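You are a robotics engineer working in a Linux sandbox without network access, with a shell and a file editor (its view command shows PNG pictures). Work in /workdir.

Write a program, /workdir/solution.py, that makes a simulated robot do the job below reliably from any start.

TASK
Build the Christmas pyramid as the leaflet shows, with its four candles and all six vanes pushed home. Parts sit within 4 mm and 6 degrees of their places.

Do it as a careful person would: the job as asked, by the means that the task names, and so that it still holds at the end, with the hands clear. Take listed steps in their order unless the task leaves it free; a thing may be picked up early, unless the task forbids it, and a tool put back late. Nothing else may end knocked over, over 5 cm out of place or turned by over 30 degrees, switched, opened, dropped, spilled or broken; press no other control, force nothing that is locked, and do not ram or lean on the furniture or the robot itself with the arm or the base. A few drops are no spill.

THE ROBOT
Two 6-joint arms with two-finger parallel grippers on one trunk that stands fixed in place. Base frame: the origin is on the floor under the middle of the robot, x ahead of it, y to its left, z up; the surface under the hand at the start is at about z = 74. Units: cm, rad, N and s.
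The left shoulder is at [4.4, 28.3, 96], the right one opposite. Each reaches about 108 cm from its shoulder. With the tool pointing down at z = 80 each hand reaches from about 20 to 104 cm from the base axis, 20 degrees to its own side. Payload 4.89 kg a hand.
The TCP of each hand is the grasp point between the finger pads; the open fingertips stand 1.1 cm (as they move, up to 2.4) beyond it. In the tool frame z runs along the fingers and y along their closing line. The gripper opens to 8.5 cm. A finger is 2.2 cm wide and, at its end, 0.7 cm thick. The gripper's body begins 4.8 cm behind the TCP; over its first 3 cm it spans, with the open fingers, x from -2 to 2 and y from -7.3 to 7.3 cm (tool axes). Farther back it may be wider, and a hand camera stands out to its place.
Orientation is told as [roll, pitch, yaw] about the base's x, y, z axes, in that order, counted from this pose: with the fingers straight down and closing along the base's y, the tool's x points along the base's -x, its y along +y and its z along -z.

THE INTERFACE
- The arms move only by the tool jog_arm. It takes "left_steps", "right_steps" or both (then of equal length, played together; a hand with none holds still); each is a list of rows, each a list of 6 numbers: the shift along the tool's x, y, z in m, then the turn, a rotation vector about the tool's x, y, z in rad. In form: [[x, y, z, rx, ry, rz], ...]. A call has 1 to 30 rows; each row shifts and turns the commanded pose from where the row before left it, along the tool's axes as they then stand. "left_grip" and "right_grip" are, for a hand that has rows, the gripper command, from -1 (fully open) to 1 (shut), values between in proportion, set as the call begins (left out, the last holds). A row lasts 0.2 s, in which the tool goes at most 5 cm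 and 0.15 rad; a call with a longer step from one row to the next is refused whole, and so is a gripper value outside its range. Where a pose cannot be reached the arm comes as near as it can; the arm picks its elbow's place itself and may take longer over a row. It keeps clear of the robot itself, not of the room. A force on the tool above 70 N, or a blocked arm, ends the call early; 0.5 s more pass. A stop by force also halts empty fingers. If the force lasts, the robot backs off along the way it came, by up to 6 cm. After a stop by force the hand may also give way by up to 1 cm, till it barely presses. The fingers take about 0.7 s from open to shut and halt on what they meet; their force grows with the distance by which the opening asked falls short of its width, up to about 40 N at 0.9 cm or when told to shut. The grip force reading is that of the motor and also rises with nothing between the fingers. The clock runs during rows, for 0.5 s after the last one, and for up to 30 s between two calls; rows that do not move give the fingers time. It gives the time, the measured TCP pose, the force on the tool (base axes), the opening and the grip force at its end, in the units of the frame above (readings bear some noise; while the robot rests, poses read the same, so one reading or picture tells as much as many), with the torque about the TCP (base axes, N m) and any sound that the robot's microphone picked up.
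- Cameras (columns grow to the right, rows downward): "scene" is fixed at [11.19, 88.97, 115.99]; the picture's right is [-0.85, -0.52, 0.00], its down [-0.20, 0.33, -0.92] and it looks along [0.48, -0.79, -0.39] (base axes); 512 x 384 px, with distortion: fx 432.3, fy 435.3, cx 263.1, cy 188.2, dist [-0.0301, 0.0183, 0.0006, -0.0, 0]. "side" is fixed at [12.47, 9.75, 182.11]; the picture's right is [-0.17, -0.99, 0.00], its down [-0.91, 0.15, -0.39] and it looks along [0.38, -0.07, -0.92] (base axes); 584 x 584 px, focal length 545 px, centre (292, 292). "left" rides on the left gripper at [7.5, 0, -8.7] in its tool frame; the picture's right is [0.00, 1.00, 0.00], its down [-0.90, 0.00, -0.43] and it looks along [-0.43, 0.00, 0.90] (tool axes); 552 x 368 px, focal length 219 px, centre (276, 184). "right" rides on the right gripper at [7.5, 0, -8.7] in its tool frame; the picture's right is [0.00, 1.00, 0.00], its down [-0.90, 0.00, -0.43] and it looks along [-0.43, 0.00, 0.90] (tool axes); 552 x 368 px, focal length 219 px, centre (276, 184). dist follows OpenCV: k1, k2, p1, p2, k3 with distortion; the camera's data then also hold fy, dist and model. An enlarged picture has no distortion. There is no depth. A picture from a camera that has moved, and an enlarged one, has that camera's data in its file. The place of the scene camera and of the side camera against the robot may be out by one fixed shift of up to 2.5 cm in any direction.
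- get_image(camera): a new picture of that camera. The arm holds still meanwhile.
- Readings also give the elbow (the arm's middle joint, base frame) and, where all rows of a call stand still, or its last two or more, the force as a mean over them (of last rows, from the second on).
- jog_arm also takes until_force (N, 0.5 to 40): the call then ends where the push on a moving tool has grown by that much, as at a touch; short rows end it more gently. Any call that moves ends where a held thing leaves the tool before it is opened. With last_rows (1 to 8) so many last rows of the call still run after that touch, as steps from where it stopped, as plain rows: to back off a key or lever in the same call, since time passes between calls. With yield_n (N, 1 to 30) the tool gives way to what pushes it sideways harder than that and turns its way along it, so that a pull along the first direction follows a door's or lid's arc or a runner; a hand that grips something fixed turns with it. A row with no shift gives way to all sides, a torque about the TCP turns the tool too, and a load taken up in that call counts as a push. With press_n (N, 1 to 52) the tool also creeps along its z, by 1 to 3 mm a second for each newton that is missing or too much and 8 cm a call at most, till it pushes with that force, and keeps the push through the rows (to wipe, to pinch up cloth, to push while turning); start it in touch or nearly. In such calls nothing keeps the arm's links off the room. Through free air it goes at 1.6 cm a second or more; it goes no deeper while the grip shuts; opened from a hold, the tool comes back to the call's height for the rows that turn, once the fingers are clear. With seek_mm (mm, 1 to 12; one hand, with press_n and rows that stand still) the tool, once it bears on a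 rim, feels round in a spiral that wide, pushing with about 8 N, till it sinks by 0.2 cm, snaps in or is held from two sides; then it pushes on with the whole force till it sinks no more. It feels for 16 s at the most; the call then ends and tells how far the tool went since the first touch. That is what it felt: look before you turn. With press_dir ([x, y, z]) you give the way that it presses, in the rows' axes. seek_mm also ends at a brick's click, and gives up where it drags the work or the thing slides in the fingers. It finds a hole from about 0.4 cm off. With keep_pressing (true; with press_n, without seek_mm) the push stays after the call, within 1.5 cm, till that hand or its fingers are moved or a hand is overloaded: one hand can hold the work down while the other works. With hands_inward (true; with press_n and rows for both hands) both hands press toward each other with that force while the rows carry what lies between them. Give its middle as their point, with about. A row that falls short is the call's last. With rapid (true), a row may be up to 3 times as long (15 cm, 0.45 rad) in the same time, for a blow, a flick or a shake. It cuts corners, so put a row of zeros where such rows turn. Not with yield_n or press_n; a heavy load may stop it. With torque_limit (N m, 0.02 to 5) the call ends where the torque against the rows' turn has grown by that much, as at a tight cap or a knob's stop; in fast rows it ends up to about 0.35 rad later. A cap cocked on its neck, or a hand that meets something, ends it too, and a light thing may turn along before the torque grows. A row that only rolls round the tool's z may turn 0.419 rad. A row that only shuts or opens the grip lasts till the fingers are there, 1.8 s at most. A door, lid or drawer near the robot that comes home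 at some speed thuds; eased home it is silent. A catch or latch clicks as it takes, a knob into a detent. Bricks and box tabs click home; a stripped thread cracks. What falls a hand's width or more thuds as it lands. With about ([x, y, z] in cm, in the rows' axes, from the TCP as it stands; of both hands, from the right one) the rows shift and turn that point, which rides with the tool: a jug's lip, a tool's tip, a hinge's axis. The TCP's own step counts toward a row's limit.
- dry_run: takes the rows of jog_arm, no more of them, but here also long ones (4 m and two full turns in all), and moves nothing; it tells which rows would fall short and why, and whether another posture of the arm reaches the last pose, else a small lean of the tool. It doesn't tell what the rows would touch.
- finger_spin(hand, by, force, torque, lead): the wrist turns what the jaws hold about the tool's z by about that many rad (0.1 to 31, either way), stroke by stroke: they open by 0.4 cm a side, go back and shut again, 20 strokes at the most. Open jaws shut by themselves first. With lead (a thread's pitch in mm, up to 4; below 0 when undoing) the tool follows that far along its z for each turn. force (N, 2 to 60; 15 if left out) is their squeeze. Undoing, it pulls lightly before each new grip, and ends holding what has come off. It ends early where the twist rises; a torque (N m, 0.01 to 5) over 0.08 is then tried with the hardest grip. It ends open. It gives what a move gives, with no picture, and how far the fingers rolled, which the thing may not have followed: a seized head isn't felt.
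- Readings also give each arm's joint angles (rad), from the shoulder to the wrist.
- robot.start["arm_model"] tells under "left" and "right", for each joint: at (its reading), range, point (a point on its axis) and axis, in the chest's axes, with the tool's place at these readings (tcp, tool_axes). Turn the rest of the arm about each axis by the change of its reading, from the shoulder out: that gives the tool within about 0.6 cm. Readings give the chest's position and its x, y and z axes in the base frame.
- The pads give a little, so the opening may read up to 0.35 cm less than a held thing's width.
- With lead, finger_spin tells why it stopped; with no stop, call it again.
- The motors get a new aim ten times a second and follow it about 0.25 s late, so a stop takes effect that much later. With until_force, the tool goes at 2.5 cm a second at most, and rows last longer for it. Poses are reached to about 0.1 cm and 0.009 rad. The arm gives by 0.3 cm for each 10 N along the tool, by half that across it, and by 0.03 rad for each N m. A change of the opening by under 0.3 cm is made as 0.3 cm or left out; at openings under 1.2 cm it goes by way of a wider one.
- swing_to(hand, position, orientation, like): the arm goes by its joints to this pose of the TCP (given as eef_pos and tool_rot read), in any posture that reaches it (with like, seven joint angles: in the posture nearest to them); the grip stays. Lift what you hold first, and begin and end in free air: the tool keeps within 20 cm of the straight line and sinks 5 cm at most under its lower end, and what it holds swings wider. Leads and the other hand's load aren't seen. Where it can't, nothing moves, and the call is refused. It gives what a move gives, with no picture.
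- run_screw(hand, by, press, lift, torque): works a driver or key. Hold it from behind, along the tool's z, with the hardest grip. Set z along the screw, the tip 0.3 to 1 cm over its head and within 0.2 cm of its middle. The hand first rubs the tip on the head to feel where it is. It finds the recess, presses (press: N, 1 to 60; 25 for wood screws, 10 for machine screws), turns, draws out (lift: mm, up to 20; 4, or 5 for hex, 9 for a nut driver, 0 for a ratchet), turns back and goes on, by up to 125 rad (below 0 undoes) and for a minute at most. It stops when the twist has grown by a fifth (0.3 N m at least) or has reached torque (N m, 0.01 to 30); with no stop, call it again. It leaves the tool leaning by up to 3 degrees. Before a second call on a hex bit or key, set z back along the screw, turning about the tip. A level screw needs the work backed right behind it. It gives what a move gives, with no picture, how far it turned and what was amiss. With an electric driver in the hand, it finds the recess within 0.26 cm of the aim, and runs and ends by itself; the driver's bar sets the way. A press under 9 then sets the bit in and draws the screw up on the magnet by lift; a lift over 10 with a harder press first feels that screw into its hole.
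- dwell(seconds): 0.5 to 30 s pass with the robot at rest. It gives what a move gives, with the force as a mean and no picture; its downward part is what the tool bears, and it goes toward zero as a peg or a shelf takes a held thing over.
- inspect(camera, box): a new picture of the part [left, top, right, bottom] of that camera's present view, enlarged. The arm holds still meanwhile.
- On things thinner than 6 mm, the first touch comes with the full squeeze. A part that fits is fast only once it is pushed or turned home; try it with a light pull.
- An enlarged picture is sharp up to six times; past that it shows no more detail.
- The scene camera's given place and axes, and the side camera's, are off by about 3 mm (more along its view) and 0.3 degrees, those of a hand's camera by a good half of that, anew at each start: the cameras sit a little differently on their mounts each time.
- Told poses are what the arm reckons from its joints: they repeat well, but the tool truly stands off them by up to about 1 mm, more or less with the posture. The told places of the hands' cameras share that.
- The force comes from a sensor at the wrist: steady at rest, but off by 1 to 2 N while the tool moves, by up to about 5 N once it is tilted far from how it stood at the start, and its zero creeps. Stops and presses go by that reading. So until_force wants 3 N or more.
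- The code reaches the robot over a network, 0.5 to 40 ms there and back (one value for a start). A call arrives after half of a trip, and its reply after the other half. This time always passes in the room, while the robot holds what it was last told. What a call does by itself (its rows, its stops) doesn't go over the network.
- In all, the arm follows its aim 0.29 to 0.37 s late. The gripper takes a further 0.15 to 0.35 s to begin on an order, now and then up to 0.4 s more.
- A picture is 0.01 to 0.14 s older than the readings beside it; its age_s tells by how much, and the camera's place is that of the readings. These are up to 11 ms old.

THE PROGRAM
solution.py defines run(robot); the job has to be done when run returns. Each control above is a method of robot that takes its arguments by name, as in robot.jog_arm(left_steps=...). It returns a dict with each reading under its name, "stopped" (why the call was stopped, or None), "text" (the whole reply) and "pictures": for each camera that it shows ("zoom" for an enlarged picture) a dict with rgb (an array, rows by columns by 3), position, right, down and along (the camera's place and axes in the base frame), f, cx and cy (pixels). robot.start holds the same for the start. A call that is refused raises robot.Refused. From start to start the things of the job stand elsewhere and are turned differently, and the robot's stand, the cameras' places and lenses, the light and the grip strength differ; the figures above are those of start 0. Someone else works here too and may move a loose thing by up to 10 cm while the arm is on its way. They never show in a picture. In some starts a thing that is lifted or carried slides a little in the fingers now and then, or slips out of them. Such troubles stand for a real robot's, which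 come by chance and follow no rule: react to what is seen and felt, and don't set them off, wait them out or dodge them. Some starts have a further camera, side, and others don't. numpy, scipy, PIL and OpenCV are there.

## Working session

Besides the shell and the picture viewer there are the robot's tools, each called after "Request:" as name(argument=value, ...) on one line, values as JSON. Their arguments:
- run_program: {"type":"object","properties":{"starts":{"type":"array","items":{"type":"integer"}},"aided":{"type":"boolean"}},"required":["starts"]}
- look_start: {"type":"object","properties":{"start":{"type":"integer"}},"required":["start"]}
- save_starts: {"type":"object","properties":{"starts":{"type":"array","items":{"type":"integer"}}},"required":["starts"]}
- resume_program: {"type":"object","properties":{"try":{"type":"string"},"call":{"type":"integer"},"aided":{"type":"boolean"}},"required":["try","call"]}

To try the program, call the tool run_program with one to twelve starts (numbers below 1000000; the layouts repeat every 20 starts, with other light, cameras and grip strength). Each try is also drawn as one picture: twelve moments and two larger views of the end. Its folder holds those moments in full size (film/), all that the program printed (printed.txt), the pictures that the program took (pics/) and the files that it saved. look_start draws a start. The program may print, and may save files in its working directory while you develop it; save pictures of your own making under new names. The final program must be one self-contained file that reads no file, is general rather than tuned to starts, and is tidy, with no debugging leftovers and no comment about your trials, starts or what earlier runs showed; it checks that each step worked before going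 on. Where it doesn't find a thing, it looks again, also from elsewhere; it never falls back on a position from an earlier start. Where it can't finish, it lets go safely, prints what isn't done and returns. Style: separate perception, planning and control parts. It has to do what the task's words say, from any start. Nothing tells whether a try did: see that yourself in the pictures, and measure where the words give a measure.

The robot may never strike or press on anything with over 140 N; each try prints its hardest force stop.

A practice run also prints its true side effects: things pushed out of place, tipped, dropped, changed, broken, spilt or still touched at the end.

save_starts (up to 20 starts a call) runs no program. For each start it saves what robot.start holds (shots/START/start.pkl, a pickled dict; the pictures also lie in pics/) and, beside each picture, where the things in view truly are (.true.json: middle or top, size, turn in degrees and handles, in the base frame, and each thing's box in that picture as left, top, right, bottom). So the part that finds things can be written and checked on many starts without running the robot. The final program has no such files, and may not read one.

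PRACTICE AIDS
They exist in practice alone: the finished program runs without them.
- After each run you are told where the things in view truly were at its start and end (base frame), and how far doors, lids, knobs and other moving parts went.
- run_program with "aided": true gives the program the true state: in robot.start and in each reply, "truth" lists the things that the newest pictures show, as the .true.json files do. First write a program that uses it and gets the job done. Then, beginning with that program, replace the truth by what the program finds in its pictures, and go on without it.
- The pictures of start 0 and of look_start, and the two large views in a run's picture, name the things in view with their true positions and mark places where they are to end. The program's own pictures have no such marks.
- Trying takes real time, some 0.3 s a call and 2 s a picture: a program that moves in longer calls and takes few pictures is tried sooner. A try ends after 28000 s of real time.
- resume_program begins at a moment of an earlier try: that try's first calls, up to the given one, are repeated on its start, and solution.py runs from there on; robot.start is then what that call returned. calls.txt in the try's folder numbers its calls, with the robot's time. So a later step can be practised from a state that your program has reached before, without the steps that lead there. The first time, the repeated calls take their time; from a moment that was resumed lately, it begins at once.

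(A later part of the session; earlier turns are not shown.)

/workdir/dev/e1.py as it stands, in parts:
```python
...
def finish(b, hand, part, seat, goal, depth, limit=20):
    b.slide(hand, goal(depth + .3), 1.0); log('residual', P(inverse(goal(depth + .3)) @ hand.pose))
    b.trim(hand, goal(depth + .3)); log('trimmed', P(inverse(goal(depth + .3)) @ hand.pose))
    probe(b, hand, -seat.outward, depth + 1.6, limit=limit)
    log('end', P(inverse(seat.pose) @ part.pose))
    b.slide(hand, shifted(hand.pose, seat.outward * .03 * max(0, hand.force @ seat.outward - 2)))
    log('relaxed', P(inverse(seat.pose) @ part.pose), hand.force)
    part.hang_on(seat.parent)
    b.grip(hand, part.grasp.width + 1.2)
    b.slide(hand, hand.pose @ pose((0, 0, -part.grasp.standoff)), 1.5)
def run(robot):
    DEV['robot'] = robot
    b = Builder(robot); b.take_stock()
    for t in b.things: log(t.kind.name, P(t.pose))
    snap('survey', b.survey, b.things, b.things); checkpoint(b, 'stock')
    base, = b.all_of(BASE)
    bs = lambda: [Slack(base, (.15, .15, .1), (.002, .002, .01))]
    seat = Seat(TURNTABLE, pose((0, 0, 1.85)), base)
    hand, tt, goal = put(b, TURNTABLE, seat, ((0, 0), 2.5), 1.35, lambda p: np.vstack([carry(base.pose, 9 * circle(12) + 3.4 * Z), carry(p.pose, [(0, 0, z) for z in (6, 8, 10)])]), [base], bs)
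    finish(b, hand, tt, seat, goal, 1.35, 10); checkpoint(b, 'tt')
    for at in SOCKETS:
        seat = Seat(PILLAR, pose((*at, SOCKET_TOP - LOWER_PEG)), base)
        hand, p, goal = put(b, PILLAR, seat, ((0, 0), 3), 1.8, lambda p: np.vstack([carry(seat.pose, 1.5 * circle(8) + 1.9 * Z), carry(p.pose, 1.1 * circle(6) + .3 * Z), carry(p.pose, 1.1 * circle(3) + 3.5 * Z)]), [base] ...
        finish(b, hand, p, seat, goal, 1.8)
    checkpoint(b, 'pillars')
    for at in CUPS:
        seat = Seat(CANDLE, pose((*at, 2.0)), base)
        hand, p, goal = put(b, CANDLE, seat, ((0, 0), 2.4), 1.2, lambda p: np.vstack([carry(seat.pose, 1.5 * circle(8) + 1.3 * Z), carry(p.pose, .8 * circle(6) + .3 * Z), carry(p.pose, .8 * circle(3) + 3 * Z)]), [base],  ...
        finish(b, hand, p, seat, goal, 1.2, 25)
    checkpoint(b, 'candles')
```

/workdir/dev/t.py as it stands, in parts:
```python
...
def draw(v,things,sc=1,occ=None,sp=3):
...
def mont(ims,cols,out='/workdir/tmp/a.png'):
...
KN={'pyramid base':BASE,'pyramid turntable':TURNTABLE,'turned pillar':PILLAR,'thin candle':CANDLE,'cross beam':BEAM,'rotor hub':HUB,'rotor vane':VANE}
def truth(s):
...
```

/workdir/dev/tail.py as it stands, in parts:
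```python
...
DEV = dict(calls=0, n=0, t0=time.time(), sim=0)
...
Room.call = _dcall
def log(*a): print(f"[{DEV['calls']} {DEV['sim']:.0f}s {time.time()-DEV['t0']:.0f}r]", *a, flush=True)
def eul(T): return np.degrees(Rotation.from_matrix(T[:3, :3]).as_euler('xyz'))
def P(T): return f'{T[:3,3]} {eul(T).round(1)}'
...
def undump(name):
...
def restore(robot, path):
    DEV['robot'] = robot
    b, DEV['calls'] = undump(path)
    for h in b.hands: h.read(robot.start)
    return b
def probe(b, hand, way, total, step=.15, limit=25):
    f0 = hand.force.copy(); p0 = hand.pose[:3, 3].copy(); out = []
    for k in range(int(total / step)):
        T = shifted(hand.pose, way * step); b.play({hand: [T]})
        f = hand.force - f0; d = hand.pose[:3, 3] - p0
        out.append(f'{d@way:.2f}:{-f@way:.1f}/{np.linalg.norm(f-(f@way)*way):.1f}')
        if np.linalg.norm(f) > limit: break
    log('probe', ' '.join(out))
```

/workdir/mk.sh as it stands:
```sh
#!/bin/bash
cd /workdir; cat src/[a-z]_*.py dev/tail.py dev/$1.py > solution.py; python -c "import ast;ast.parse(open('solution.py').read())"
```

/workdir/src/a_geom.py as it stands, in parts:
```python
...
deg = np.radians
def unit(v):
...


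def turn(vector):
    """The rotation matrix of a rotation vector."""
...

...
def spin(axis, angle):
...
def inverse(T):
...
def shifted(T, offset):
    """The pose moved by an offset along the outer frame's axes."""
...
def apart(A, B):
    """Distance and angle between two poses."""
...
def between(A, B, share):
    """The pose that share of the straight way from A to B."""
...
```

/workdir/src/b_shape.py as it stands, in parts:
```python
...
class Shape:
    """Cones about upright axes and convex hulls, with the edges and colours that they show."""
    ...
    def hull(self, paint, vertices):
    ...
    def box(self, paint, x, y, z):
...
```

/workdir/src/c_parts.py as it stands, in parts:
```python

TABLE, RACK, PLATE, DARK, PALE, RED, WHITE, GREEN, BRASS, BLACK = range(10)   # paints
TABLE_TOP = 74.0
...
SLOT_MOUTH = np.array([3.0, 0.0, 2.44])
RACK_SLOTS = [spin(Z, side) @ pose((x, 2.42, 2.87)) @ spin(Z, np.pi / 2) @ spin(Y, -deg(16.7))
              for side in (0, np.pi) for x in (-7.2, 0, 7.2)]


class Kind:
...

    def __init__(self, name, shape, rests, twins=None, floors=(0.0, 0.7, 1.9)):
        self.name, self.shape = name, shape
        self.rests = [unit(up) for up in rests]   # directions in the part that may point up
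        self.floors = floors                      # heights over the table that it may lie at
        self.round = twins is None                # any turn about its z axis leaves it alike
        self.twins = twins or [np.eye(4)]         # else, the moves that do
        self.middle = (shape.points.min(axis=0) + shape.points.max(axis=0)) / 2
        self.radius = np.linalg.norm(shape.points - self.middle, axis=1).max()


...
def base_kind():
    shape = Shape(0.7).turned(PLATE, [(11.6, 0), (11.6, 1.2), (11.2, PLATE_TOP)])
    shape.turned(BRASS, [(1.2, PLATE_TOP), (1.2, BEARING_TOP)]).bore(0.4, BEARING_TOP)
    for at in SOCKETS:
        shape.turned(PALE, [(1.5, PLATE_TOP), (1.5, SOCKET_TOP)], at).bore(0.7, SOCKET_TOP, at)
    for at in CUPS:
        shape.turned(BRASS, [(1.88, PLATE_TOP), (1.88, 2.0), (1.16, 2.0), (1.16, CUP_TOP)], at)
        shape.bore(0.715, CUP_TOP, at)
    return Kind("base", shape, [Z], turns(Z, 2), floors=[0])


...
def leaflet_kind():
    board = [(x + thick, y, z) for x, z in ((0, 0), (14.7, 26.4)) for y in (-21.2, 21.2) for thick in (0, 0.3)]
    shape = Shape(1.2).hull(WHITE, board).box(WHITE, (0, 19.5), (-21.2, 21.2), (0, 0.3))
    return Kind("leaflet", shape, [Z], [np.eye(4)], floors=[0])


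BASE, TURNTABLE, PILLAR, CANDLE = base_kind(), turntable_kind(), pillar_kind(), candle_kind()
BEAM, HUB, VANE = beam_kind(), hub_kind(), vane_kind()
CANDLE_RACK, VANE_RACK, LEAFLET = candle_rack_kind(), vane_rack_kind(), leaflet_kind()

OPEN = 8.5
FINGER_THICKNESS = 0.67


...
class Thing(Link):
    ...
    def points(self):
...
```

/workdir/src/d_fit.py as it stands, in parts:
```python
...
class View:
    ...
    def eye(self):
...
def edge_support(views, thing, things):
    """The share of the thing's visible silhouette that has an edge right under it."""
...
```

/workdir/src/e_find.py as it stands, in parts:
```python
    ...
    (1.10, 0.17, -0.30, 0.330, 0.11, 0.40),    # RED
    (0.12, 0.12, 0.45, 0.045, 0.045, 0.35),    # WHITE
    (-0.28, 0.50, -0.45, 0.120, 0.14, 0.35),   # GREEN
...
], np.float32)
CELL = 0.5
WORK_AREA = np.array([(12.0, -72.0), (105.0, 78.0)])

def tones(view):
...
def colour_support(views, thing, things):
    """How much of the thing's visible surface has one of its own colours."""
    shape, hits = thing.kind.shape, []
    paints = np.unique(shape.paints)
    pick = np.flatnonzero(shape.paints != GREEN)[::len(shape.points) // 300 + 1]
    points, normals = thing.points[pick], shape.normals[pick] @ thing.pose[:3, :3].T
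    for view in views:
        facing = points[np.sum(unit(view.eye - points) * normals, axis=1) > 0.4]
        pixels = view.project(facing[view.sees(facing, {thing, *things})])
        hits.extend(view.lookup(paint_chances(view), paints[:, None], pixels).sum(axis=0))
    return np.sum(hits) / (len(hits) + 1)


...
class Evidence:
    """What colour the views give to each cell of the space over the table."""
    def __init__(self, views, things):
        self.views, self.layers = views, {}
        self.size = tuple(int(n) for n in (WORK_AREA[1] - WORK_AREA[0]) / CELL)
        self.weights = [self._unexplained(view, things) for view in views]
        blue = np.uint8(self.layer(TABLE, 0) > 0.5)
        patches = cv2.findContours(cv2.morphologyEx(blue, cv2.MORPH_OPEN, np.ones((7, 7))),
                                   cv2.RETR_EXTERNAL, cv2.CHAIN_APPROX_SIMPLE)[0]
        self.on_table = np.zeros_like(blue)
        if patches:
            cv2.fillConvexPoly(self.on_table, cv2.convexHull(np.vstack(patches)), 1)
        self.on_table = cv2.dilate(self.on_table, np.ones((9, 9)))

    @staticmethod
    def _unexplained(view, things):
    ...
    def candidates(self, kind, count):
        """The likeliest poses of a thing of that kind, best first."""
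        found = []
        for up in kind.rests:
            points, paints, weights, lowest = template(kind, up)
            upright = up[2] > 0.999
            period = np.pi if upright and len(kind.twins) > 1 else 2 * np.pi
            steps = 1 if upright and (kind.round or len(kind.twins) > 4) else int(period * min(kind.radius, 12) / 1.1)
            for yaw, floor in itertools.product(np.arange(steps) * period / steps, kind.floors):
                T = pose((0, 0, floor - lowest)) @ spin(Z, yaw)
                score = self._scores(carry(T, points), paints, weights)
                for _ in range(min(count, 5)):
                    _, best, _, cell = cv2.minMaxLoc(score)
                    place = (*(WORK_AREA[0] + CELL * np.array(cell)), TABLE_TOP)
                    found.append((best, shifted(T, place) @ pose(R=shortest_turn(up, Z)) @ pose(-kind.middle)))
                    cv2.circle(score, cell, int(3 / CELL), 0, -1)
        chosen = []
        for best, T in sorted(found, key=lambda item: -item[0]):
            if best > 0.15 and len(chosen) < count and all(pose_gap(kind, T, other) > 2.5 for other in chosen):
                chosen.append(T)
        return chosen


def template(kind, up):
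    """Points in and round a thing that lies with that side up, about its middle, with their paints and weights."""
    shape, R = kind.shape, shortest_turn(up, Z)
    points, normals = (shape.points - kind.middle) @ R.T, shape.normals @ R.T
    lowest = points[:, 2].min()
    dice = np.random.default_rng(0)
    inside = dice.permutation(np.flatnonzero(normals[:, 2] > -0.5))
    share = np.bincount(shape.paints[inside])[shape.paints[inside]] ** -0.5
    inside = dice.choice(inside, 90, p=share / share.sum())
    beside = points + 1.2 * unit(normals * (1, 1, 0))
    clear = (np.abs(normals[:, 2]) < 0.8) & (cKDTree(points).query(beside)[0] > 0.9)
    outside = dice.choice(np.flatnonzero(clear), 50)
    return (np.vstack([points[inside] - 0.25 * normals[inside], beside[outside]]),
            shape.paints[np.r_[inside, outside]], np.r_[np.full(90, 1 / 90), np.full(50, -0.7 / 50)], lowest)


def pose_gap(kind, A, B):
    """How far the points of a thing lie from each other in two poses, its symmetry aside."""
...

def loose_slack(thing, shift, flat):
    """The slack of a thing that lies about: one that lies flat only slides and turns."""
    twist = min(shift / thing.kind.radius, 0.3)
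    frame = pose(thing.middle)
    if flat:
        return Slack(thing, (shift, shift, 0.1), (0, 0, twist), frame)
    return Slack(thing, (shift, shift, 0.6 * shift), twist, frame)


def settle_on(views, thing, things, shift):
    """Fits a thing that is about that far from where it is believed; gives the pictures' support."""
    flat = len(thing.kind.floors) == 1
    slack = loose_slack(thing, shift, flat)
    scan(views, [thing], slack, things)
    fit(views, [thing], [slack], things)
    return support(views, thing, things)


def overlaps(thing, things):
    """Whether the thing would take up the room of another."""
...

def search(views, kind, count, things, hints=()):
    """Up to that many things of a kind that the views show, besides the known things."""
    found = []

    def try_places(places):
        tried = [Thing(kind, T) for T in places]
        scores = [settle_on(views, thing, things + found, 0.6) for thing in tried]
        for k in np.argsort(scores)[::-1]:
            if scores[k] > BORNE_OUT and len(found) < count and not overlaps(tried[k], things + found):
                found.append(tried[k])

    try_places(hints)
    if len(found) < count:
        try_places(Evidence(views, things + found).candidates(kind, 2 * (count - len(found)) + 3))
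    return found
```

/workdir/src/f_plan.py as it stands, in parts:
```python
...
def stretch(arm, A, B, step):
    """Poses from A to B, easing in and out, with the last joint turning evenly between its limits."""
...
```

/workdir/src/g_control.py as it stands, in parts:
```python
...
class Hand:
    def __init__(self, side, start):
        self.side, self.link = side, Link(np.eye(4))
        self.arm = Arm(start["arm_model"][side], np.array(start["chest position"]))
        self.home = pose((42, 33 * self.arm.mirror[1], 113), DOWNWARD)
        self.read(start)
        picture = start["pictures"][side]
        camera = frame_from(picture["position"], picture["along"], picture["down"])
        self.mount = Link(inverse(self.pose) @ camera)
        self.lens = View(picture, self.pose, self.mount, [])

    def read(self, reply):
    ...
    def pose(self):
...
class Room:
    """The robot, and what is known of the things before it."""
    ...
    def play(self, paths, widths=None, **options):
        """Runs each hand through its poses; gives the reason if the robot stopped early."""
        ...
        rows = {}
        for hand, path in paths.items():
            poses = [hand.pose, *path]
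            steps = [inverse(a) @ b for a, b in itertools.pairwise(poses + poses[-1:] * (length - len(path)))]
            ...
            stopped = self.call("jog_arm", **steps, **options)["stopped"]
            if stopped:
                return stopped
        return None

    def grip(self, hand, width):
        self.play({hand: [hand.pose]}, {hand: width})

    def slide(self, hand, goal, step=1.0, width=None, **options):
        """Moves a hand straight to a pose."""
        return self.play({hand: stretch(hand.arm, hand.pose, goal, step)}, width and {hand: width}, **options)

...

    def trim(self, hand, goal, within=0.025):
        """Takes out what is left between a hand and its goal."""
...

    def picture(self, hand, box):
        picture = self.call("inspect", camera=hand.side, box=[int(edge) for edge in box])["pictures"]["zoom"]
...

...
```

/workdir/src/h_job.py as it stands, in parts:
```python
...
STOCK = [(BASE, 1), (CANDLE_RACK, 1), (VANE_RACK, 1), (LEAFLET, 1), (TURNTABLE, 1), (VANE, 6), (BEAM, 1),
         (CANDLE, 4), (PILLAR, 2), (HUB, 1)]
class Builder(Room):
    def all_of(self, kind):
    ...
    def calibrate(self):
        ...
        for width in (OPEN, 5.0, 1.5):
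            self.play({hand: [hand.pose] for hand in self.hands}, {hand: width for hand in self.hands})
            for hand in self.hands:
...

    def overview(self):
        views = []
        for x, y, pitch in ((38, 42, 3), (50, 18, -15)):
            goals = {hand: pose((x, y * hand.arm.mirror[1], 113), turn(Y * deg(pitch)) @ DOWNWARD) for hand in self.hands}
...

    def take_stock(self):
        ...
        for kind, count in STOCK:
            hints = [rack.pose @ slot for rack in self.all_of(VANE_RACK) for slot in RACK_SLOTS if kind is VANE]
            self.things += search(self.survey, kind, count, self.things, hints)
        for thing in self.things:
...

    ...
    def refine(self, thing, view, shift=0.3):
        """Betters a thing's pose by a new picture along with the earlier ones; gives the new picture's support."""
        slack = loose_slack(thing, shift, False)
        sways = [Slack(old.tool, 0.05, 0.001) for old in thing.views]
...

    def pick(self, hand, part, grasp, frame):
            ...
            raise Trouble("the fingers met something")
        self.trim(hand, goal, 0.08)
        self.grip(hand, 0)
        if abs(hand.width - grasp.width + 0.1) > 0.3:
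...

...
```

```bash
cd /workdir; cat >> dev/t.py <<'E'
exec(compile(open('/workdir/dev/tail.py').read(),'tail','exec'))
E
python - <<'E'
s=open('src/g_control.py').read()
s=s.replace('''        self.read(start)
''','''        self.read(start)
        self.aim = self.pose    # the commanded pose; the joints follow it in small steps
''')
s=s.replace("poses = [hand.pose, *path]","poses = [hand.aim, *path]")
s=s.replace('''            if stopped:
                return stopped
        return None
''','''            if stopped:
                break
        for hand, path in paths.items():
            astray = stopped or apart(path[-1], hand.pose)[0] > 1.0
            hand.aim = hand.pose if astray else between(path[-1], hand.pose, 0.2)
        return stopped
''')
s=s.replace("self.play({hand: [hand.pose]}, {hand: width})","self.play({hand: [hand.aim]}, {hand: width})")
s=s.replace("stretch(hand.arm, hand.pose, goal, step)}","stretch(hand.arm, hand.aim, goal, step)}")
old=s[s.index("    def trim("):s.index("    def picture(")]
s=s.replace(old,'')
open('src/g_control.py','w').write(s)
s=open('src/h_job.py').read()
s=s.replace("        self.trim(hand, goal, 0.08)\n","").replace("{hand: [hand.pose] for hand in self.hands}","{hand: [hand.aim] for hand in self.hands}").replace("(50, 18, -15)","(48, 18, -20)")
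open('src/h_job.py','w').write(s)
s=open('dev/tail.py').read()
s=s.replace("    for h in b.hands: h.read(robot.start)\n","    for h in b.hands:\n        h.read(robot.start)\n        if not hasattr(h,'aim'): h.aim=h.pose\n")
s=s.replace("T = shifted(hand.pose, way * step); b.play({hand: [T]})","b.play({hand: [shifted(A, way * step * (k + 1))]}); hand.aim = shifted(A, way * step * (k + 1))").replace("f0 = hand.force.copy();","A = hand.aim; f0 = hand.force.copy();")
open('dev/tail.py','w').write(s)
E
python - <<'E'
exec(open('dev/t.py').read())
b,_=undump('runs/008_start0/ck_stock.pkl')
for k,(u0,u1,v0,v1) in((4,(130,350,260,360)),(7,(80,290,260,350))):
    v=b.survey[k]; f=(tones(v)-v.mount.table_tone)[v0:v1,u0:u1].reshape(-1,3); print(np.percentile(f,[10,50,90],axis=0))
    v=b.survey[k]
def onplane(v,uv,z):
    r=v.pose[:3,:3]@np.r_[(np.array(uv)-v.centre)/v.focal,1]; return v.eye+r*(z-v.eye[2])/r[2]
print(onplane(b.survey[4],(129,227),74),onplane(b.survey[4],(387,265),74),onplane(b.survey[7],(80,228),74),onplane(b.survey[7],(322,265),74))
E
```

```text
[[ 0.158  0.172 -0.083]
 [ 0.168  0.181  0.604]
 [ 0.304  0.297  0.666]]
[[0.152 0.167 0.089]
 [0.162 0.175 0.697]
 [0.293 0.292 0.74 ]]
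[ 69.143 -27.994  74.   ] [76.685 13.616 74.   ] [ 69.048 -27.468  74.   ] [76.735 14.797 74.   ]
```

```bash
cd /workdir; python - <<'E'
s=open('src/c_parts.py').read()
s=s.replace("GREEN, BRASS, BLACK = range(10)","GREEN, BRASS, BLACK, PAPER = range(11)")
s=s.replace("shape = Shape(1.2).hull(WHITE, board).box(WHITE, (0, 19.5), (-21.2, 21.2), (0, 0.3))","shape = Shape(1.2).hull(PAPER, board)")
open('src/c_parts.py','w').write(s)
s=open('src/e_find.py').read()
s=s.replace("""    # BLACK
""","""    # BLACK
    (0.165, 0.18, 0.62, 0.03, 0.035, 0.22),    # PAPER
""")
s=s.replace("(0.12, 0.12, 0.45, 0.045, 0.045, 0.35)","(0.12, 0.115, 0.40, 0.04, 0.04, 0.35)")
s=s.replace("""    paints = np.unique(shape.paints)
""","""    paints = np.unique(np.r_[shape.paints, [PAPER, WHITE] if {PAPER, WHITE} & set(shape.paints) else shape.paints])
""")
open('src/e_find.py','w').write(s)
E
python - <<'E'
exec(open('dev/t.py').read())
b,_=undump('runs/008_start0/ck_stock.pkl')
ev=Evidence(b.survey,b.things)
for T in ev.candidates(LEAFLET,5):
    t=Thing(LEAFLET,T); s=settle_on(b.survey,t,b.things,.6); print(P(T),P(t.pose),s,edge_support(b.survey,t,b.things),colour_support(b.survey,t,b.things))
t=Thing(LEAFLET,pose((72.9,-6.8,74),turn(Z*deg(-10.3))));s=settle_on(b.survey,t,b.things,.6); print(P(t.pose),s,edge_support(b.survey,t,b.things),colour_support(b.survey,t,b.things))
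mont([draw(b.survey[k],[t]) for k in(4,5,6,7)],2)
E
```

```text
[ 89.994 -28.291  74.   ] [   0.     0.  -158.8] [ 89.643 -28.781  73.992] [  -0.     0.  -160.3] 0.22742474916387959 0.22742474916387959 0.8472332
[ 68.957 -28.053  74.   ] [ 0.   0.  42.4] [ 68.919 -27.429  73.991] [ 0.  -0.  44.4] 0.07945953166648133 0.11643835616438356 0.4094503
[82.808 -5.532 74.   ] [  0.    0.  -84.7] [83.705 -5.904 73.997] [  0.    0.  -84.1] 0.19307597619068775 0.20506329113924052 0.564926
[ 85.  -23.5  74. ] [  0.   0. 180.] [ 84.645 -23.204  74.002] [  0.    0.  179.4] 0.19505494505494506 0.19505494505494506 0.76357913
[87.48   1.985 74.   ] [  0.    0.  -52.9] [87.635  2.506 74.004] [  0.    0.  -52.5] 0.2342007434944238 0.2342007434944238 0.69090104
[72.743 -6.957 73.881] [ -0.    0.  -10.5] 0.8619791666666666 0.8619791666666666 0.7200625
```

View /workdir/tmp/a.png

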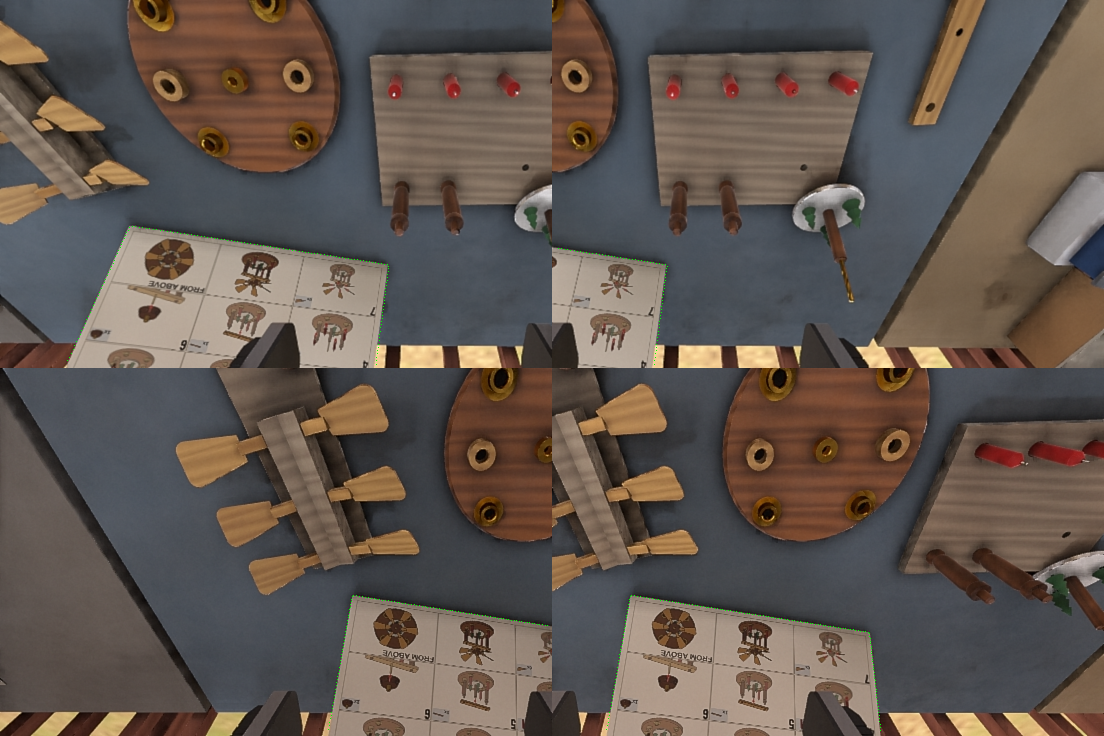

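```bash
cd /workdir; python - <<'E'
s=open('src/e_find.py').read()
old=s[s.index("    inside = dice.permutation("):s.index("    return (np.vstack([points[inside]")]
new='''    height = points[:, 2] - lowest if kind.flat else np.zeros(len(points))
    inside = np.flatnonzero((normals[:, 2] > -0.4) & (height < 7))
    share = np.bincount(shape.paints[inside])[shape.paints[inside]] ** -0.5
    inside = dice.choice(inside, 90, p=share / share.sum())
    beside = points + (2.0 if kind.flat else 1.2) * unit(normals * (1, 1, 0))
    clear = (np.abs(normals[:, 2] - 0.2) < 0.6) & (height < 2) & (cKDTree(points).query(beside)[0] > 0.9)
    outside = dice.choice(np.flatnonzero(clear), 50)
'''
s=s.replace(old,new)
s=s.replace("    flat = len(thing.kind.floors) == 1\n    slack = loose_slack(thing, shift, flat)","    slack = loose_slack(thing, shift)")
s=s.replace("def loose_slack(thing, shift, flat):","def loose_slack(thing, shift):").replace("    if flat:\n","    if thing.kind.flat:\n")
s=s.replace("min(kind.radius, 12) / 1.1","min(kind.radius, 16) / 1.1")
open('src/e_find.py','w').write(s)
s=open('src/c_parts.py').read()
s=s.replace("""twins=None, floors=(0.0, 0.7, 1.9)):""","""twins=None, flat=False):""")
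s=s.replace("""        self.floors = floors                      # heights over the table that it may lie at
""","""        self.flat = flat                          # it only ever stands on the table itself
        self.floors = [0] if flat else [0, 0.7, 1.9]
""").replace("floors=[0])","flat=True)")
open('src/c_parts.py','w').write(s)
s=open('src/h_job.py').read()
s=s.replace("loose_slack(thing, shift, False)","loose_slack(thing, shift)")
open('src/h_job.py','w').write(s)
s=open('dev/e1.py').read()
s=s.replace("    b.trim(hand, goal(depth + .3)); log('trimmed', P(inverse(goal(depth + .3)) @ hand.pose))\n","")
open('dev/e1.py','w').write(s)
s=open('dev/tail.py').read()
s=s.replace("def log(*a)","""_play = Room.play
def _dplay(self, paths, *a, **k):
    r = _play(self, paths, *a, **k)
    for h, p in paths.items():
        if not r and apart(p[-1], h.pose)[0] > .5 and 'press_n' not in k: log('  [short]', h.side, P(inverse(p[-1]) @ h.pose), DEV['last']['text'].replace('\\n', ' | ')[:900])
    return r
Room.play = _dplay
def log(*a)""")
open('dev/tail.py','w').write(s)
E
python - <<'E'
exec(open('dev/t.py').read())
b,_=undump('runs/008_start0/ck_stock.pkl')
for K in(LEAFLET,BASE,VANE_RACK,CANDLE_RACK):
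  th=[t for t in b.things if t.kind is not K]
  ev=Evidence(b.survey,th)
  for T in ev.candidates(K,3):
    t=Thing(K,T); s=settle_on(b.survey,t,th,.6); print(K.name,P(T),P(t.pose),round(s,2))
E
./mk.sh e1
```

```text
leaflet [72.071 -6.968 74.   ] [ 0.   0.  -7.9] [72.74  -6.959 73.884] [ -0.    0.  -10.5] 0.86
leaflet [ 81.43  -40.027  74.   ] [ 0.   0.  47.5] [ 81.02  -39.234  73.993] [-0.  0. 47.] 0.17
leaflet [ 84.061 -41.164  74.   ] [ 0.   0.  43.5] [ 83.884 -41.116  74.029] [-0.   0.  44.9] 0.15
base [47.5   -2.503 74.   ] [ 0.   0.  92.7] [47.717 -2.53  73.866] [ 0.  -0.  93.9] 0.81
base [46.5   -2.503 74.   ] [ 0.   0.  81.8] [47.716 -2.524 73.861] [ 0.   0.  90.2] 0.51
base [48.001 -3.002 74.   ] [  0.    0.  109.1] [47.7   -2.516 73.863] [  0.   -0.  108.9] 0.43
vane rack [ 53.792 -30.532  74.   ] [ 0.   0.  12.7] [ 53.211 -30.48   73.877] [-0. -0. 14.] 0.85
vane rack [ 45.841 -33.437  74.   ] [   0.     0.  -160.9] [ 45.047 -32.513  73.854] [   0.     0.  -166.1] 0.58
vane rack [ 50.209 -31.218  74.   ] [ 0.   0.  16.9] [ 50.534 -31.145  73.865] [-0.  0. 14.] 0.66
candle rack [54.5 26.  74. ] [0. 0. 0.] [54.382 25.808 74.006] [ 0.  -0.   1.4] 0.89
candle rack [53.5 25.  74. ] [  0.    0.  171.8] [54.369 25.801 74.016] [  -0.     0.  -178.7] 0.86
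candle rack [54.5 26.  74. ] [ 0.   0.  12.3] [54.384 25.812 74.004] [ 0.  -0.   1.4] 0.88
```

Request:
run_program(starts=[0])

```text
start 0: the program crashed; ended at 109 s after 83 calls; force stops 0; side effects: none; picture: runs/010_start0/film.png
truly, at the start (base frame, cm): pyramid base middle [47.8, -2.6, 75.7], turned -86.0 degrees; pyramid turntable middle [66.8, 38.4, 82.2], turned 115.0 degrees; turned pillar middle [60.8, 22.9, 81.3], turned -179.0 degrees; turned pillar middle [61.0, 16.4, 81.3], turned -179.0 degrees; thin candle middle [47.5, 34.6, 78.3], turned -179.0 degrees; thin candle middle [47.7, 28.4, 78.3], turned -179.0 degrees; thin candle middle [47.8, 22.2, 78.3], turned -179.0 degrees; thin candle middle [48.0, 16.0, 78.3], turned -179.0 degrees; cross beam middle [43.1, 47.1, 74.6], turned 3.0 degrees; rotor hub middle [37.4, -30.7, 77.5], turned 148.0 degrees; rotor vane middle [44.9, -26.4, 78.0], turned 104.0 degrees; rotor vane middle [51.9, -24.6, 78.0], turned 104.0 degrees; rotor vane middle [58.9, -22.9, 78.0], turned 104.0 degrees; rotor vane middle [47.8, -38.0, 78.0], turned -76.0 degrees; rotor vane middle [54.8, -36.3, 78.0], turned -76.0 degrees; rotor vane middle [61.8, -34.6, 78.0], turned -76.0 degrees
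truly, at the end (base frame, cm): pyramid base middle [47.9, -2.6, 75.7], turned -86.0 degrees; pyramid turntable middle [47.8, -2.6, 84.2], turned 69.0 degrees; turned pillar middle [60.8, 22.9, 81.3], turned -179.0 degrees; turned pillar middle [48.4, -10.1, 82.5], turned 137.0 degrees; thin candle middle [47.5, 34.6, 78.3], turned -179.0 degrees; thin candle middle [47.7, 28.4, 78.3], turned -179.0 degrees; thin candle middle [47.8, 22.2, 78.3], turned -179.0 degrees; thin candle middle [48.0, 16.0, 78.3], turned -179.0 degrees; cross beam middle [43.1, 47.1, 74.6], turned 3.0 degrees; rotor hub middle [37.4, -30.7, 77.5], turned 148.0 degrees; rotor vane middle [44.9, -26.4, 78.0], turned 104.0 degrees; rotor vane middle [51.9, -24.6, 78.0], turned 104.0 degrees; rotor vane middle [58.9, -22.9, 78.0], turned 104.0 degrees; rotor vane middle [47.8, -38.0, 78.0], turned -76.0 degrees; rotor vane middle [54.8, -36.3, 78.0], turned -76.0 degrees; rotor vane middle [61.8, -34.6, 78.0], turned -76.0 degrees
3, 0.0, 96.0] | chest axes: [[1.0, 0.0, 0.0003], [0.0, 1.0, -0.0001], [-0.0003, 0.0001, 1.0]]
[80 104s 115r]   [short] left [-0.02   0.044 -0.997] [ 0.  -0.4  0.1] time: 104.3 | left_eef_pos: [48.42, -10.04, 85.04] | left_tool_rot: [0.003, -0.004, -0.985] | left_ft_force: [-2.0, 1.3, 21.8] | left_wrist_torque: [0.02, 0.17, 0.02] | left_gripper_width: 2.12 | left_gripper_force: 39.6 | left_joint angles: [0.686, 0.585, 0.0, 1.59, 2.178, 1.573, -0.298] | left_elbow: [23.68, 26.59, 131.4] | right_eef_pos: [53.83, -19.4, 89.02] | right_tool_rot: [0.002, -0.565, 2.092] | right_ft_force: [0.6, 0.1, -0.6] | right_wrist_torque: [0.0, 0.14, 0.04] | right_gripper_width: 8.52 | right_gripper_force: 0.1 | right_joint angles: [-0.037, 0.318, 0.0, 1.904, 1.895, 1.101, -2.21] | right_elbow: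 [19.32, -41.79, 136.4] | left joints allow a turn about the tool's z of: [2.618, -3.316] | chest position: [-0.03, 0.0, 96.0] | chest axes: [[1.0, 0.0, 0.0004], [0.0, 1.0, -0.0001], [-0.0004, 0.0001, 1.0]]
[80 104s 115r] probe 0.14:-0.0/0.6 0.27:0.2/0.5 0.50:-0.1/0.3 0.58:0.4/0.4 0.71:0.1/0.9 0.94:-0.3/0.5 1.03:-0.3/0.8 1.15:-0.3/0.7 1.37:-0.1/0.4 1.48:-0.1/0.1 1.67:0.1/0.8 1.80:0.2/0.5 1.87:2.8/0.3 1.87:4.8/0.6 1.87:9.4/1.5 1.87:11.3/1.9 1.87:15.6/2.3 1.87:17.0/1.5 1.87:21.4/2.0
[80 104s 115r] end [-0.053 -0.072  0.25 ] [  -0.    -0.4 -150.1]
[81 106s 117r] relaxed [ 0.002 -0.058  0.851] [  -0.    -0.3 -150.1] [0.4 0.  0. ]
Traceback (most recent call last):
  File "solution.py", line 1539, in run
    hand, p, goal = put(b, PILLAR, seat, ((0, 0), 3), 1.8, lambda p: np.vstack([carry(seat.pose, 1.5 * circle(8) + 1.9 * Z), carry(p.pose, 1.1 * circle(6) + .3 * Z), carry(p.pose, 1.1 * circle(3) + 3.5 * Z)]), [base], bs)
                    ~~~^^^^^^^^^^^^^^^^^^^^^^^^^^^^^^^^^^^^^^^^^^^^^^^^^^^^^^^^^^^^^^^^^^^^^^^^^^^^^^^^^^^^^^^^^^^^^^^^^^^^^^^^^^^^^^^^^^^^^^^^^^^^^^^^^^^^^^^^^^^^^^^^^^^^^^^^^^^^^^^^^^^^^^^^^^^^^^^^^^^^^^^^^^^^^^^^^^^^^^
  File "solution.py", line 1498, in put
    hand, part, grasp, frame = b.choose(parts, seat)
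                               ~~~~~~~~^^^^^^^^^^^^^
  File "solution.py", line 1358, in choose
    raise Trouble(f"no grasp takes a {parts[0].kind.name} to its place")
                                      ~~~~~^^^
IndexError: list index out of range
```

```bash
cd /workdir/runs/010_start0; grep -v "short\]" printed.txt | cut -c1-260 | head -48; cat calls.txt | sed -n 20,60p | tr '\n' ';'
```

```text
[20 10s 25r] base [47.701 -2.566 73.857] [ 0.  -0.  93.8]
[20 10s 25r] candle rack [54.401 25.783 73.965] [  -0.    -0.  -178.7]
[20 10s 25r] vane rack [ 53.198 -30.504  73.923] [-0.   0.  13.9]
[20 10s 25r] leaflet [72.731 -7.004 73.852] [ -0.    0.  -10.5]
[20 10s 25r] turntable [63.725 38.3   74.375] [  4.4 -20.  168.8]
[20 10s 25r] vane [ 60.812 -31.155  76.757] [ -1.2 -16.3 -75.7]
[20 10s 25r] vane [ 53.723 -32.844  76.957] [ -2.9 -15.7 -75.5]
[20 10s 25r] vane [ 52.678 -28.13   76.748] [ -1.4 -16.5 104.3]
[20 10s 25r] vane [ 45.609 -29.89   76.931] [ -1.7 -15.6 103.9]
[20 10s 25r] vane [ 46.725 -34.559  77.042] [ -1.  -15.7 -75.5]
[20 10s 25r] vane [ 59.657 -26.381  76.776] [ -1.2 -16.5 104.3]
[20 10s 25r] beam [42.96  47.011 74.829] [0.7 0.4 3.1]
[20 10s 25r] candle [47.396 34.529 74.48 ] [-0.  -0.2 -2.3]
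[20 10s 25r] candle [47.436 28.312 74.778] [-0.8  1.1  1. ]
[20 10s 25r] candle [47.771 16.012 74.578] [-0.4  0.9 -2. ]
[20 10s 25r] candle [47.468 22.138 74.536] [-0.9  2.6  3.1]
[20 10s 25r] pillar [60.905 16.495 74.416] [ 0.2 -0.1 -3.6]
[20 10s 25r] hub [ 37.212 -30.69   74.771] [ 2.  -0.5 -2.3]
[20 10s 25r] checkpoint stock
[20 10s 25r] pick turntable left [63.725 38.3   74.375] [  4.4 -20.  168.8] grasp [ 0.   0.  15.2] [180.   0. 180.]
[22 25s 34r] refine 0.87 [ 0.126  0.045 -0.101] [-0.1 -0.1  0. ]
[26 32s 40r] picked 0.6 [ 0.5  0.  -0.8]
[30 45s 52r] sight inhand [ 0.115  0.027 -0.086] [ 0.2 -0.6 -0. ] slacks [array([ 0.044, -0.144, -0.002,  0.002, -0.001, -0.001])] sup [np.float64(0.83), np.float64(0.91), np.float64(0.81), np.float64(0.77)]
[31 46s 53r] residual [ 0.043 -0.058  0.028] [ 0.   0.1 -0. ]
[46 58s 65r] probe 0.13:-0.4/0.1 0.23:0.0/0.1 0.36:-0.3/0.3 0.49:-0.2/0.4 0.70:0.2/0.2 0.85:0.3/0.5 0.97:0.4/0.2 1.18:0.6/0.4 1.32:0.1/0.3 1.43:0.1/0.1 1.54:0.0/0.3 1.59:3.9/0.9 1.59:7.3/1.6 1.59:9.4/0.8 1.59:14.0/1.8
[46 58s 65r] end [-0.019 -0.079  0.033] [  -0.   -0. -135.]
[47 59s 66r] relaxed [-0.007 -0.046  0.403] [  -0.     0.1 -135. ] [-0.1  0.3 -0.6]
[49 62s 68r] checkpoint tt
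[49 62s 68r] pick pillar left [60.905 16.495 74.416] [ 0.2 -0.1 -3.6] grasp [0.  0.  9.2] [180.   0. 180.]
[51 65s 71r] refine 0.83 [ 0.031 -0.013  0.281] [-0.1 -0.2 -0. ]
[55 72s 77r] picked 2.12 [ 0.   0.6 -0.2]
[60 88s 95r] sight inhand [0.087 0.009 0.16 ] [ 0.1 -0.4  0. ] slacks [array([-0.006, -0.062, -0.025, -0.006,  0.003, -0.002])] sup [np.float64(0.62), np.float64(0.86), np.float64(0.67), np.float64(0.68)]
[61 89s 96r] residual [ 0.061 -0.008 -0.021] [-0.1 -0.2  0.2]
[80 104s 115r] probe 0.14:-0.0/0.6 0.27:0.2/0.5 0.50:-0.1/0.3 0.58:0.4/0.4 0.71:0.1/0.9 0.94:-0.3/0.5 1.03:-0.3/0.8 1.15:-0.3/0.7 1.37:-0.1/0.4 1.48:-0.1/0.1 1.67:0.1/0.8 1.80:0.2/0.5 1.87:2.8/0.3 1.87:4.8/0.6 1.87:9.4/1.5 1.87:11.3/1.9 1.87:15.6/2.3 1.87:17.0
[80 104s 115r] end [-0.053 -0.072  0.25 ] [  -0.    -0.4 -150.1]
[81 106s 117r] relaxed [ 0.002 -0.058  0.851] [  -0.    -0.3 -150.1] [0.4 0.  0. ]
Traceback (most recent call last):
  File "solution.py", line 1539, in run
    hand, p, goal = put(b, PILLAR, seat, ((0, 0), 3), 1.8, lambda p: np.vstack([carry(seat.pose, 1.5 * circle(8) + 1.9 * Z), carry(p.pose, 1.1 * circle(6) + .3 * Z), carry(p.pose, 1.1 * circle(3) + 3.5 * Z)]), [base], bs)
                    ~~~^^^^^^^^^^^^^^^^^^^^^^^^^^^^^^^^^^^^^^^^^^^^^^^^^^^^^^^^^^^^^^^^^^^^^^^^^^^^^^^^^^^^^^^^^^^^^^^^^^^^^^^^^^^^^^^^^^^^^^^^^^^^^^^^^^^^^^^^^^^^^^^^^^^^^^^^^^^^^^^^^^^^^^^^^^^^^^^^^^^^^^^^^^^^^^^^^^^^^^
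  File "solution.py", line 1498, in put
    hand, part, grasp, frame = b.choose(parts, seat)
                               ~~~~~~~~^^^^^^^^^^^^^
  File "solution.py", line 1358, in choose
20 10.1 s inspect;21 25.1 s jog_arm;22 25.1 s inspect;23 26.1 s jog_arm;24 28.9 s jog_arm;25 30.3 s jog_arm;26 32.1 s jog_arm;27 38.5 s jog_arm;28 38.5 s inspect;29 44.6 s jog_arm;30 44.6 s inspect;31 45.9 s jog_arm;32 46.7 s jog_arm;33 47.5 s jog_arm;34 48.3 s jog_arm;35 49.1 s jog_arm;36 49.9 s jog_arm;37 50.7 s jog_arm;38 51.5 s jog_arm;39 52.3 s jog_arm;40 53.1 s jog_arm;41 53.9 s jog_arm;42 54.7 s jog_arm;43 55.5 s jog_arm;44 56.3 s jog_arm;45 57.1 s jog_arm;46 57.9 s jog_arm;47 58.7 s jog_arm;48 59.9 s jog_arm;49 61.5 s jog_arm;50 64.7 s jog_arm;51 64.7 s inspect;52 65.7 s jog_arm;53 69.5 s jog_arm;54 70.7 s jog_arm;55 72.5 s jog_arm;56 77.1 s jog_arm;57 83.0 s jog_arm;58 83.0 s inspect;59 87.7 s jog_arm;60 87.7 s inspect;
```

```bash
cd /workdir; python - <<'E'
exec(open('dev/t.py').read())
b,_=undump('runs/010_start0/ck_stock.pkl')
th=[t for t in b.things if t.kind is not PILLAR]
ev=Evidence(b.survey,th)
for T in ev.candidates(PILLAR,7):
    t=Thing(PILLAR,T); s=settle_on(b.survey,t,th,.6); print(P(T),P(t.pose),round(s,2),round(edge_support(b.survey,t,th),2),round(colour_support(b.survey,t,th),2),overlaps(t,th))
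E
```

```text
[61.  16.5 74.7] [0. 0. 0.] [60.905 16.495 74.416] [ 0.2 -0.1 -3.6] 0.74 0.84 0.53 False
[ 27.5 -52.   75.9] [0. 0. 0.] [ 26.967 -52.778  75.778] [-6.1  3.2 -1.7] 0.37 0.55 0.4 False
[60.5 23.  75.9] [0. 0. 0.] [60.499 22.915 75.61 ] [ 0.6 -2.8 -0.6] 0.42 0.57 0.44 False
[ 24.343 -63.543  75.77 ] [-104.2  -90.     0. ] [ 22.433 -63.114  75.607] [  -4.3  -88.7 -109.5] 0.34 0.43 0.47 False
[ 27.657 -49.957  76.97 ] [ 75.8 -90.    0. ] [ 27.823 -50.324  77.423] [ 176.4  -85.7 -108.2] 0.26 0.35 0.45 False
[ 26.5 -56.   74.7] [0. 0. 0.] [ 26.964 -55.319  74.619] [ 1.2 -0.2 -0. ] 0.24 0.33 0.44 False
[59.808 14.849 76.97 ] [-123.2  -90.     0. ] [60.15  15.75  76.625] [  -1.8  -86.2 -124. ] 0.2 0.33 0.37 False<stdin>:6: UserWarning: Gimbal lock detected. Setting third angle to zero since it is not possible to uniquely determine all angles.
```

```bash
cd /workdir; python - <<'E'
s=open('src/e_find.py').read()
s=s.replace("""    paints = np.unique(np.r_[shape.paints, [PAPER, WHITE] if {PAPER, WHITE} & set(shape.paints) else shape.paints])
""","""    paints = np.unique([*shape.paints, *(KINDRED.get(paint, paint) for paint in set(shape.paints))])
""")
s=s.replace("CELL = 0.5\n","KINDRED = {DARK: PLATE, PLATE: DARK, WHITE: PAPER, PAPER: WHITE}   # paints that shade makes alike\nCELL = 0.5\n")
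s=s.replace("""        if patches:
            cv2.fillConvexPoly(self.on_table, cv2.convexHull(np.vstack(patches)), 1)
""","""        if patches:
            largest = max(map(cv2.contourArea, patches))
            outline = np.vstack([patch for patch in patches if cv2.contourArea(patch) > 0.15 * largest])
            cv2.fillConvexPoly(self.on_table, cv2.convexHull(outline), 1)
""")
s=s.replace("all(pose_gap(kind, T, other) > 2.5 for other in chosen)","all(pose_gap(kind, T, other) > max(1.1, 0.15 * kind.radius) for other in chosen)")
s=s.replace("candidates(kind, 2 * (count - len(found)) + 3)","candidates(kind, 5 * (count - len(found)) + 3)")
open('src/e_find.py','w').write(s)
s=open('src/c_parts.py').read()
s=s.replace('''RACK_SLOTS = [spin(Z, side) @ pose((x, 2.42, 2.87)) @ spin(Z, np.pi / 2) @ spin(Y, -deg(16.7))
              for side in (0, np.pi) for x in (-7.2, 0, 7.2)]
''','')
s=s.replace('''
OPEN = 8.5
''','''
RACKED = {  # for the parts that come in a rack: its kind, and their places in it, whichever way round it stands
    CANDLE: (CANDLE_RACK, [side @ pose((-6.8, y, 0.6)) for side in turns(Z, 2) for y in (-9.6, -3.4, 2.8, 9.0)]),
    PILLAR: (CANDLE_RACK, [side @ pose((6.3, y, 0.6)) for side in turns(Z, 2) for y in (-9.45, -3.0)]),
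    VANE: (VANE_RACK, [side @ pose((x, 2.42, 2.87)) @ spin(Z, np.pi / 2) @ spin(Y, -deg(16.7))
                       for side in turns(Z, 2) for x in (-7.2, 0, 7.2)])}

OPEN = 8.5
''')
open('src/c_parts.py','w').write(s)
s=open('src/e_find.py').read()
s=s.replace("def search(views, kind, count, things, hints=()):","def search(views, kind, count, things):")
s=s.replace("    try_places(hints)\n","""    rack, places = RACKED.get(kind, (None, []))
    try_places([thing.pose @ place for thing in things if thing.kind is rack for place in places])
""")
open('src/e_find.py','w').write(s)
s=open('src/h_job.py').read()
s=s.replace("""            hints = [rack.pose @ slot for rack in self.all_of(VANE_RACK) for slot in RACK_SLOTS if kind is VANE]
            self.things += search(self.survey, kind, count, self.things, hints)""","""            self.things += search(self.survey, kind, count, self.things)""")
open('src/h_job.py','w').write(s)
s=open('dev/tail.py').read()
s=s.replace("and 'press_n' not in k:","and 'press_n' not in k and np.linalg.norm(h.force) < 6:")
s=s.replace("    log('probe', ' '.join(out))","    log('probe', ' '.join(out)); return A")
open('dev/tail.py','w').write(s)
s=open('dev/e1.py').read()
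s=s.replace("""    b.slide(hand, shifted(hand.pose, seat.outward * .03 * max(0, hand.force @ seat.outward - 2)))
""","""    b.slide(hand, hand.pose)
""")
s=s.replace("probe(b, hand, -seat.outward, depth + 1.6, limit=limit)","probe(b, hand, -seat.outward, depth + 3.6, .25, limit=limit)")
s=s.replace("finish(b, hand, p, seat, goal, 1.8)","finish(b, hand, p, seat, goal, 1.8, 45)").replace("goal, 1.2, 25)","goal, 1.2, 45)")
open('dev/e1.py','w').write(s)
E
cat > dev/t_stock.py <<'E'
exec(open('/workdir/dev/t.py').read())
_s=settle_on
def settle_on(views,thing,things,shift):
    r=_s(views,thing,things,shift); LOG.append(round(float(r),2)); return r
for d in sys.argv[1:]:
    b,_=undump(glob.glob(f'/workdir/runs/{d}*/ck_stock.pkl')[0]); tr=truth(int(glob.glob(f'/workdir/runs/{d}*')[0].split('start')[1])); things=[]
    for kind,n in STOCK:
        t=time.time(); LOG=[]
        f=search(b.survey,kind,n,things); things+=f
        err=[round(min([np.linalg.norm(x.middle-q['centre']) for q in tr if KN[q['name']] is kind],default=-1),2) for x in f]
        print(d,kind.name,len(f),'/',n,[float(e) for e in err],LOG,round(time.time()-t,1))
    r=[t for t in things if t.kind is CANDLE_RACK][0]; print([(inverse(r.pose)@t.pose)[:3,3] for t in things if t.kind in(CANDLE,PILLAR)])
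E
python dev/t_stock.py 010 008; ./mk.sh e1
```

```text
010 base 1 / 1 [0.19] [0.82, 0.82, 0.52, 0.57, 0.59, 0.43, 0.43, 0.44] 2.9
010 candle rack 1 / 1 [-1.0] [0.8, 0.8, 0.81, 0.19, 0.2, 0.14, 0.17, 0.47] 1.1
010 vane rack 1 / 1 [-1.0] [0.71, 0.33, 0.18, 0.51, 0.52, 0.15, 0.52, 0.6] 1.9
010 leaflet 1 / 1 [-1.0] [0.3, 0.2, 0.4, 0.15, 0.86, 0.55, 0.33, 0.26] 1.0
010 turntable 1 / 1 [0.15] [0.85, 0.86, 0.84, 0.86, 0.5, 0.42, 0.84, 0.47] 2.6
010 vane 6 / 6 [0.23, 0.19, 0.24, 0.17, 0.19, 0.22] [0.9, 0.9, 0.85, 0.97, 0.94, 0.89] 0.5
010 beam 1 / 1 [0.32] [0.56, 0.96, 0.61, 0.96, 0.46, 0.7, 0.7, 0.49] 1.6
010 candle 4 / 4 [0.19, 0.27, 0.16, 0.18] [0.02, 0.01, 0.03, 0.04, 0.85, 0.79, 0.87, 0.95] 0.5
010 pillar 2 / 2 [0.19, 0.17] [0.01, 0.01, 0.84, 0.84] 0.4
010 hub 1 / 1 [0.23] [0.66, 0.75, 0.68, 0.53, 0.73, 0.72, 0.61, 0.61] 1.7
[array([ 6.793, -8.908,  0.484]), array([ 6.937, -2.664,  0.84 ]), array([6.855, 9.62 , 0.598]), array([7.039, 3.493, 0.538]), array([-6.29 ,  9.436,  0.447]), array([-6.19 ,  3.018,  0.461])]
008 base 1 / 1 [0.18] [0.81, 0.81, 0.51, 0.55, 0.6, 0.43, 0.58, 0.42] 3.1
008 candle rack 1 / 1 [-1.0] [0.79, 0.78, 0.78, 0.15, 0.22, 0.12, 0.14, 0.15] 0.9
008 vane rack 1 / 1 [-1.0] [0.72, 0.34, 0.17, 0.49, 0.59, 0.17, 0.12, 0.48] 2.0
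008 leaflet 1 / 1 [-1.0] [0.86, 0.17, 0.15, 0.1, 0.42, 0.27, 0.21, 0.13] 1.0
008 turntable 1 / 1 [0.2] [0.88, 0.89, 0.89, 0.89, 0.88, 0.9, 0.48, 0.41] 2.6
008 vane 6 / 6 [0.18, 0.24, 0.21, 0.15, 0.17, 0.23] [0.9, 0.91, 0.89, 0.92, 0.96, 0.9] 0.5
008 beam 1 / 1 [0.33] [0.57, 0.95, 0.62, 0.39, 0.69, 0.71, 0.51, 0.46] 1.7
008 candle 4 / 4 [0.2, 0.17, 0.14, 0.12] [0.86, 0.85, 0.91, 0.9, 0.03, 0.01, 0.04, 0.04] 0.5
008 pillar 2 / 2 [0.16, 0.12] [0.87, 0.81, 0.02, 0.02] 0.4
008 hub 1 / 1 [0.23] [0.64, 0.78, 0.67, 0.55, 0.78, 0.69, 0.7, 0.54] 1.7
[array([-6.838,  2.684,  0.716]), array([-6.806,  8.871,  0.732]), array([-6.828, -9.612,  0.635]), array([-6.896, -3.474,  0.581]), array([ 6.313, -9.433,  0.467]), array([ 6.26 , -3.006,  0.51 ])]
```

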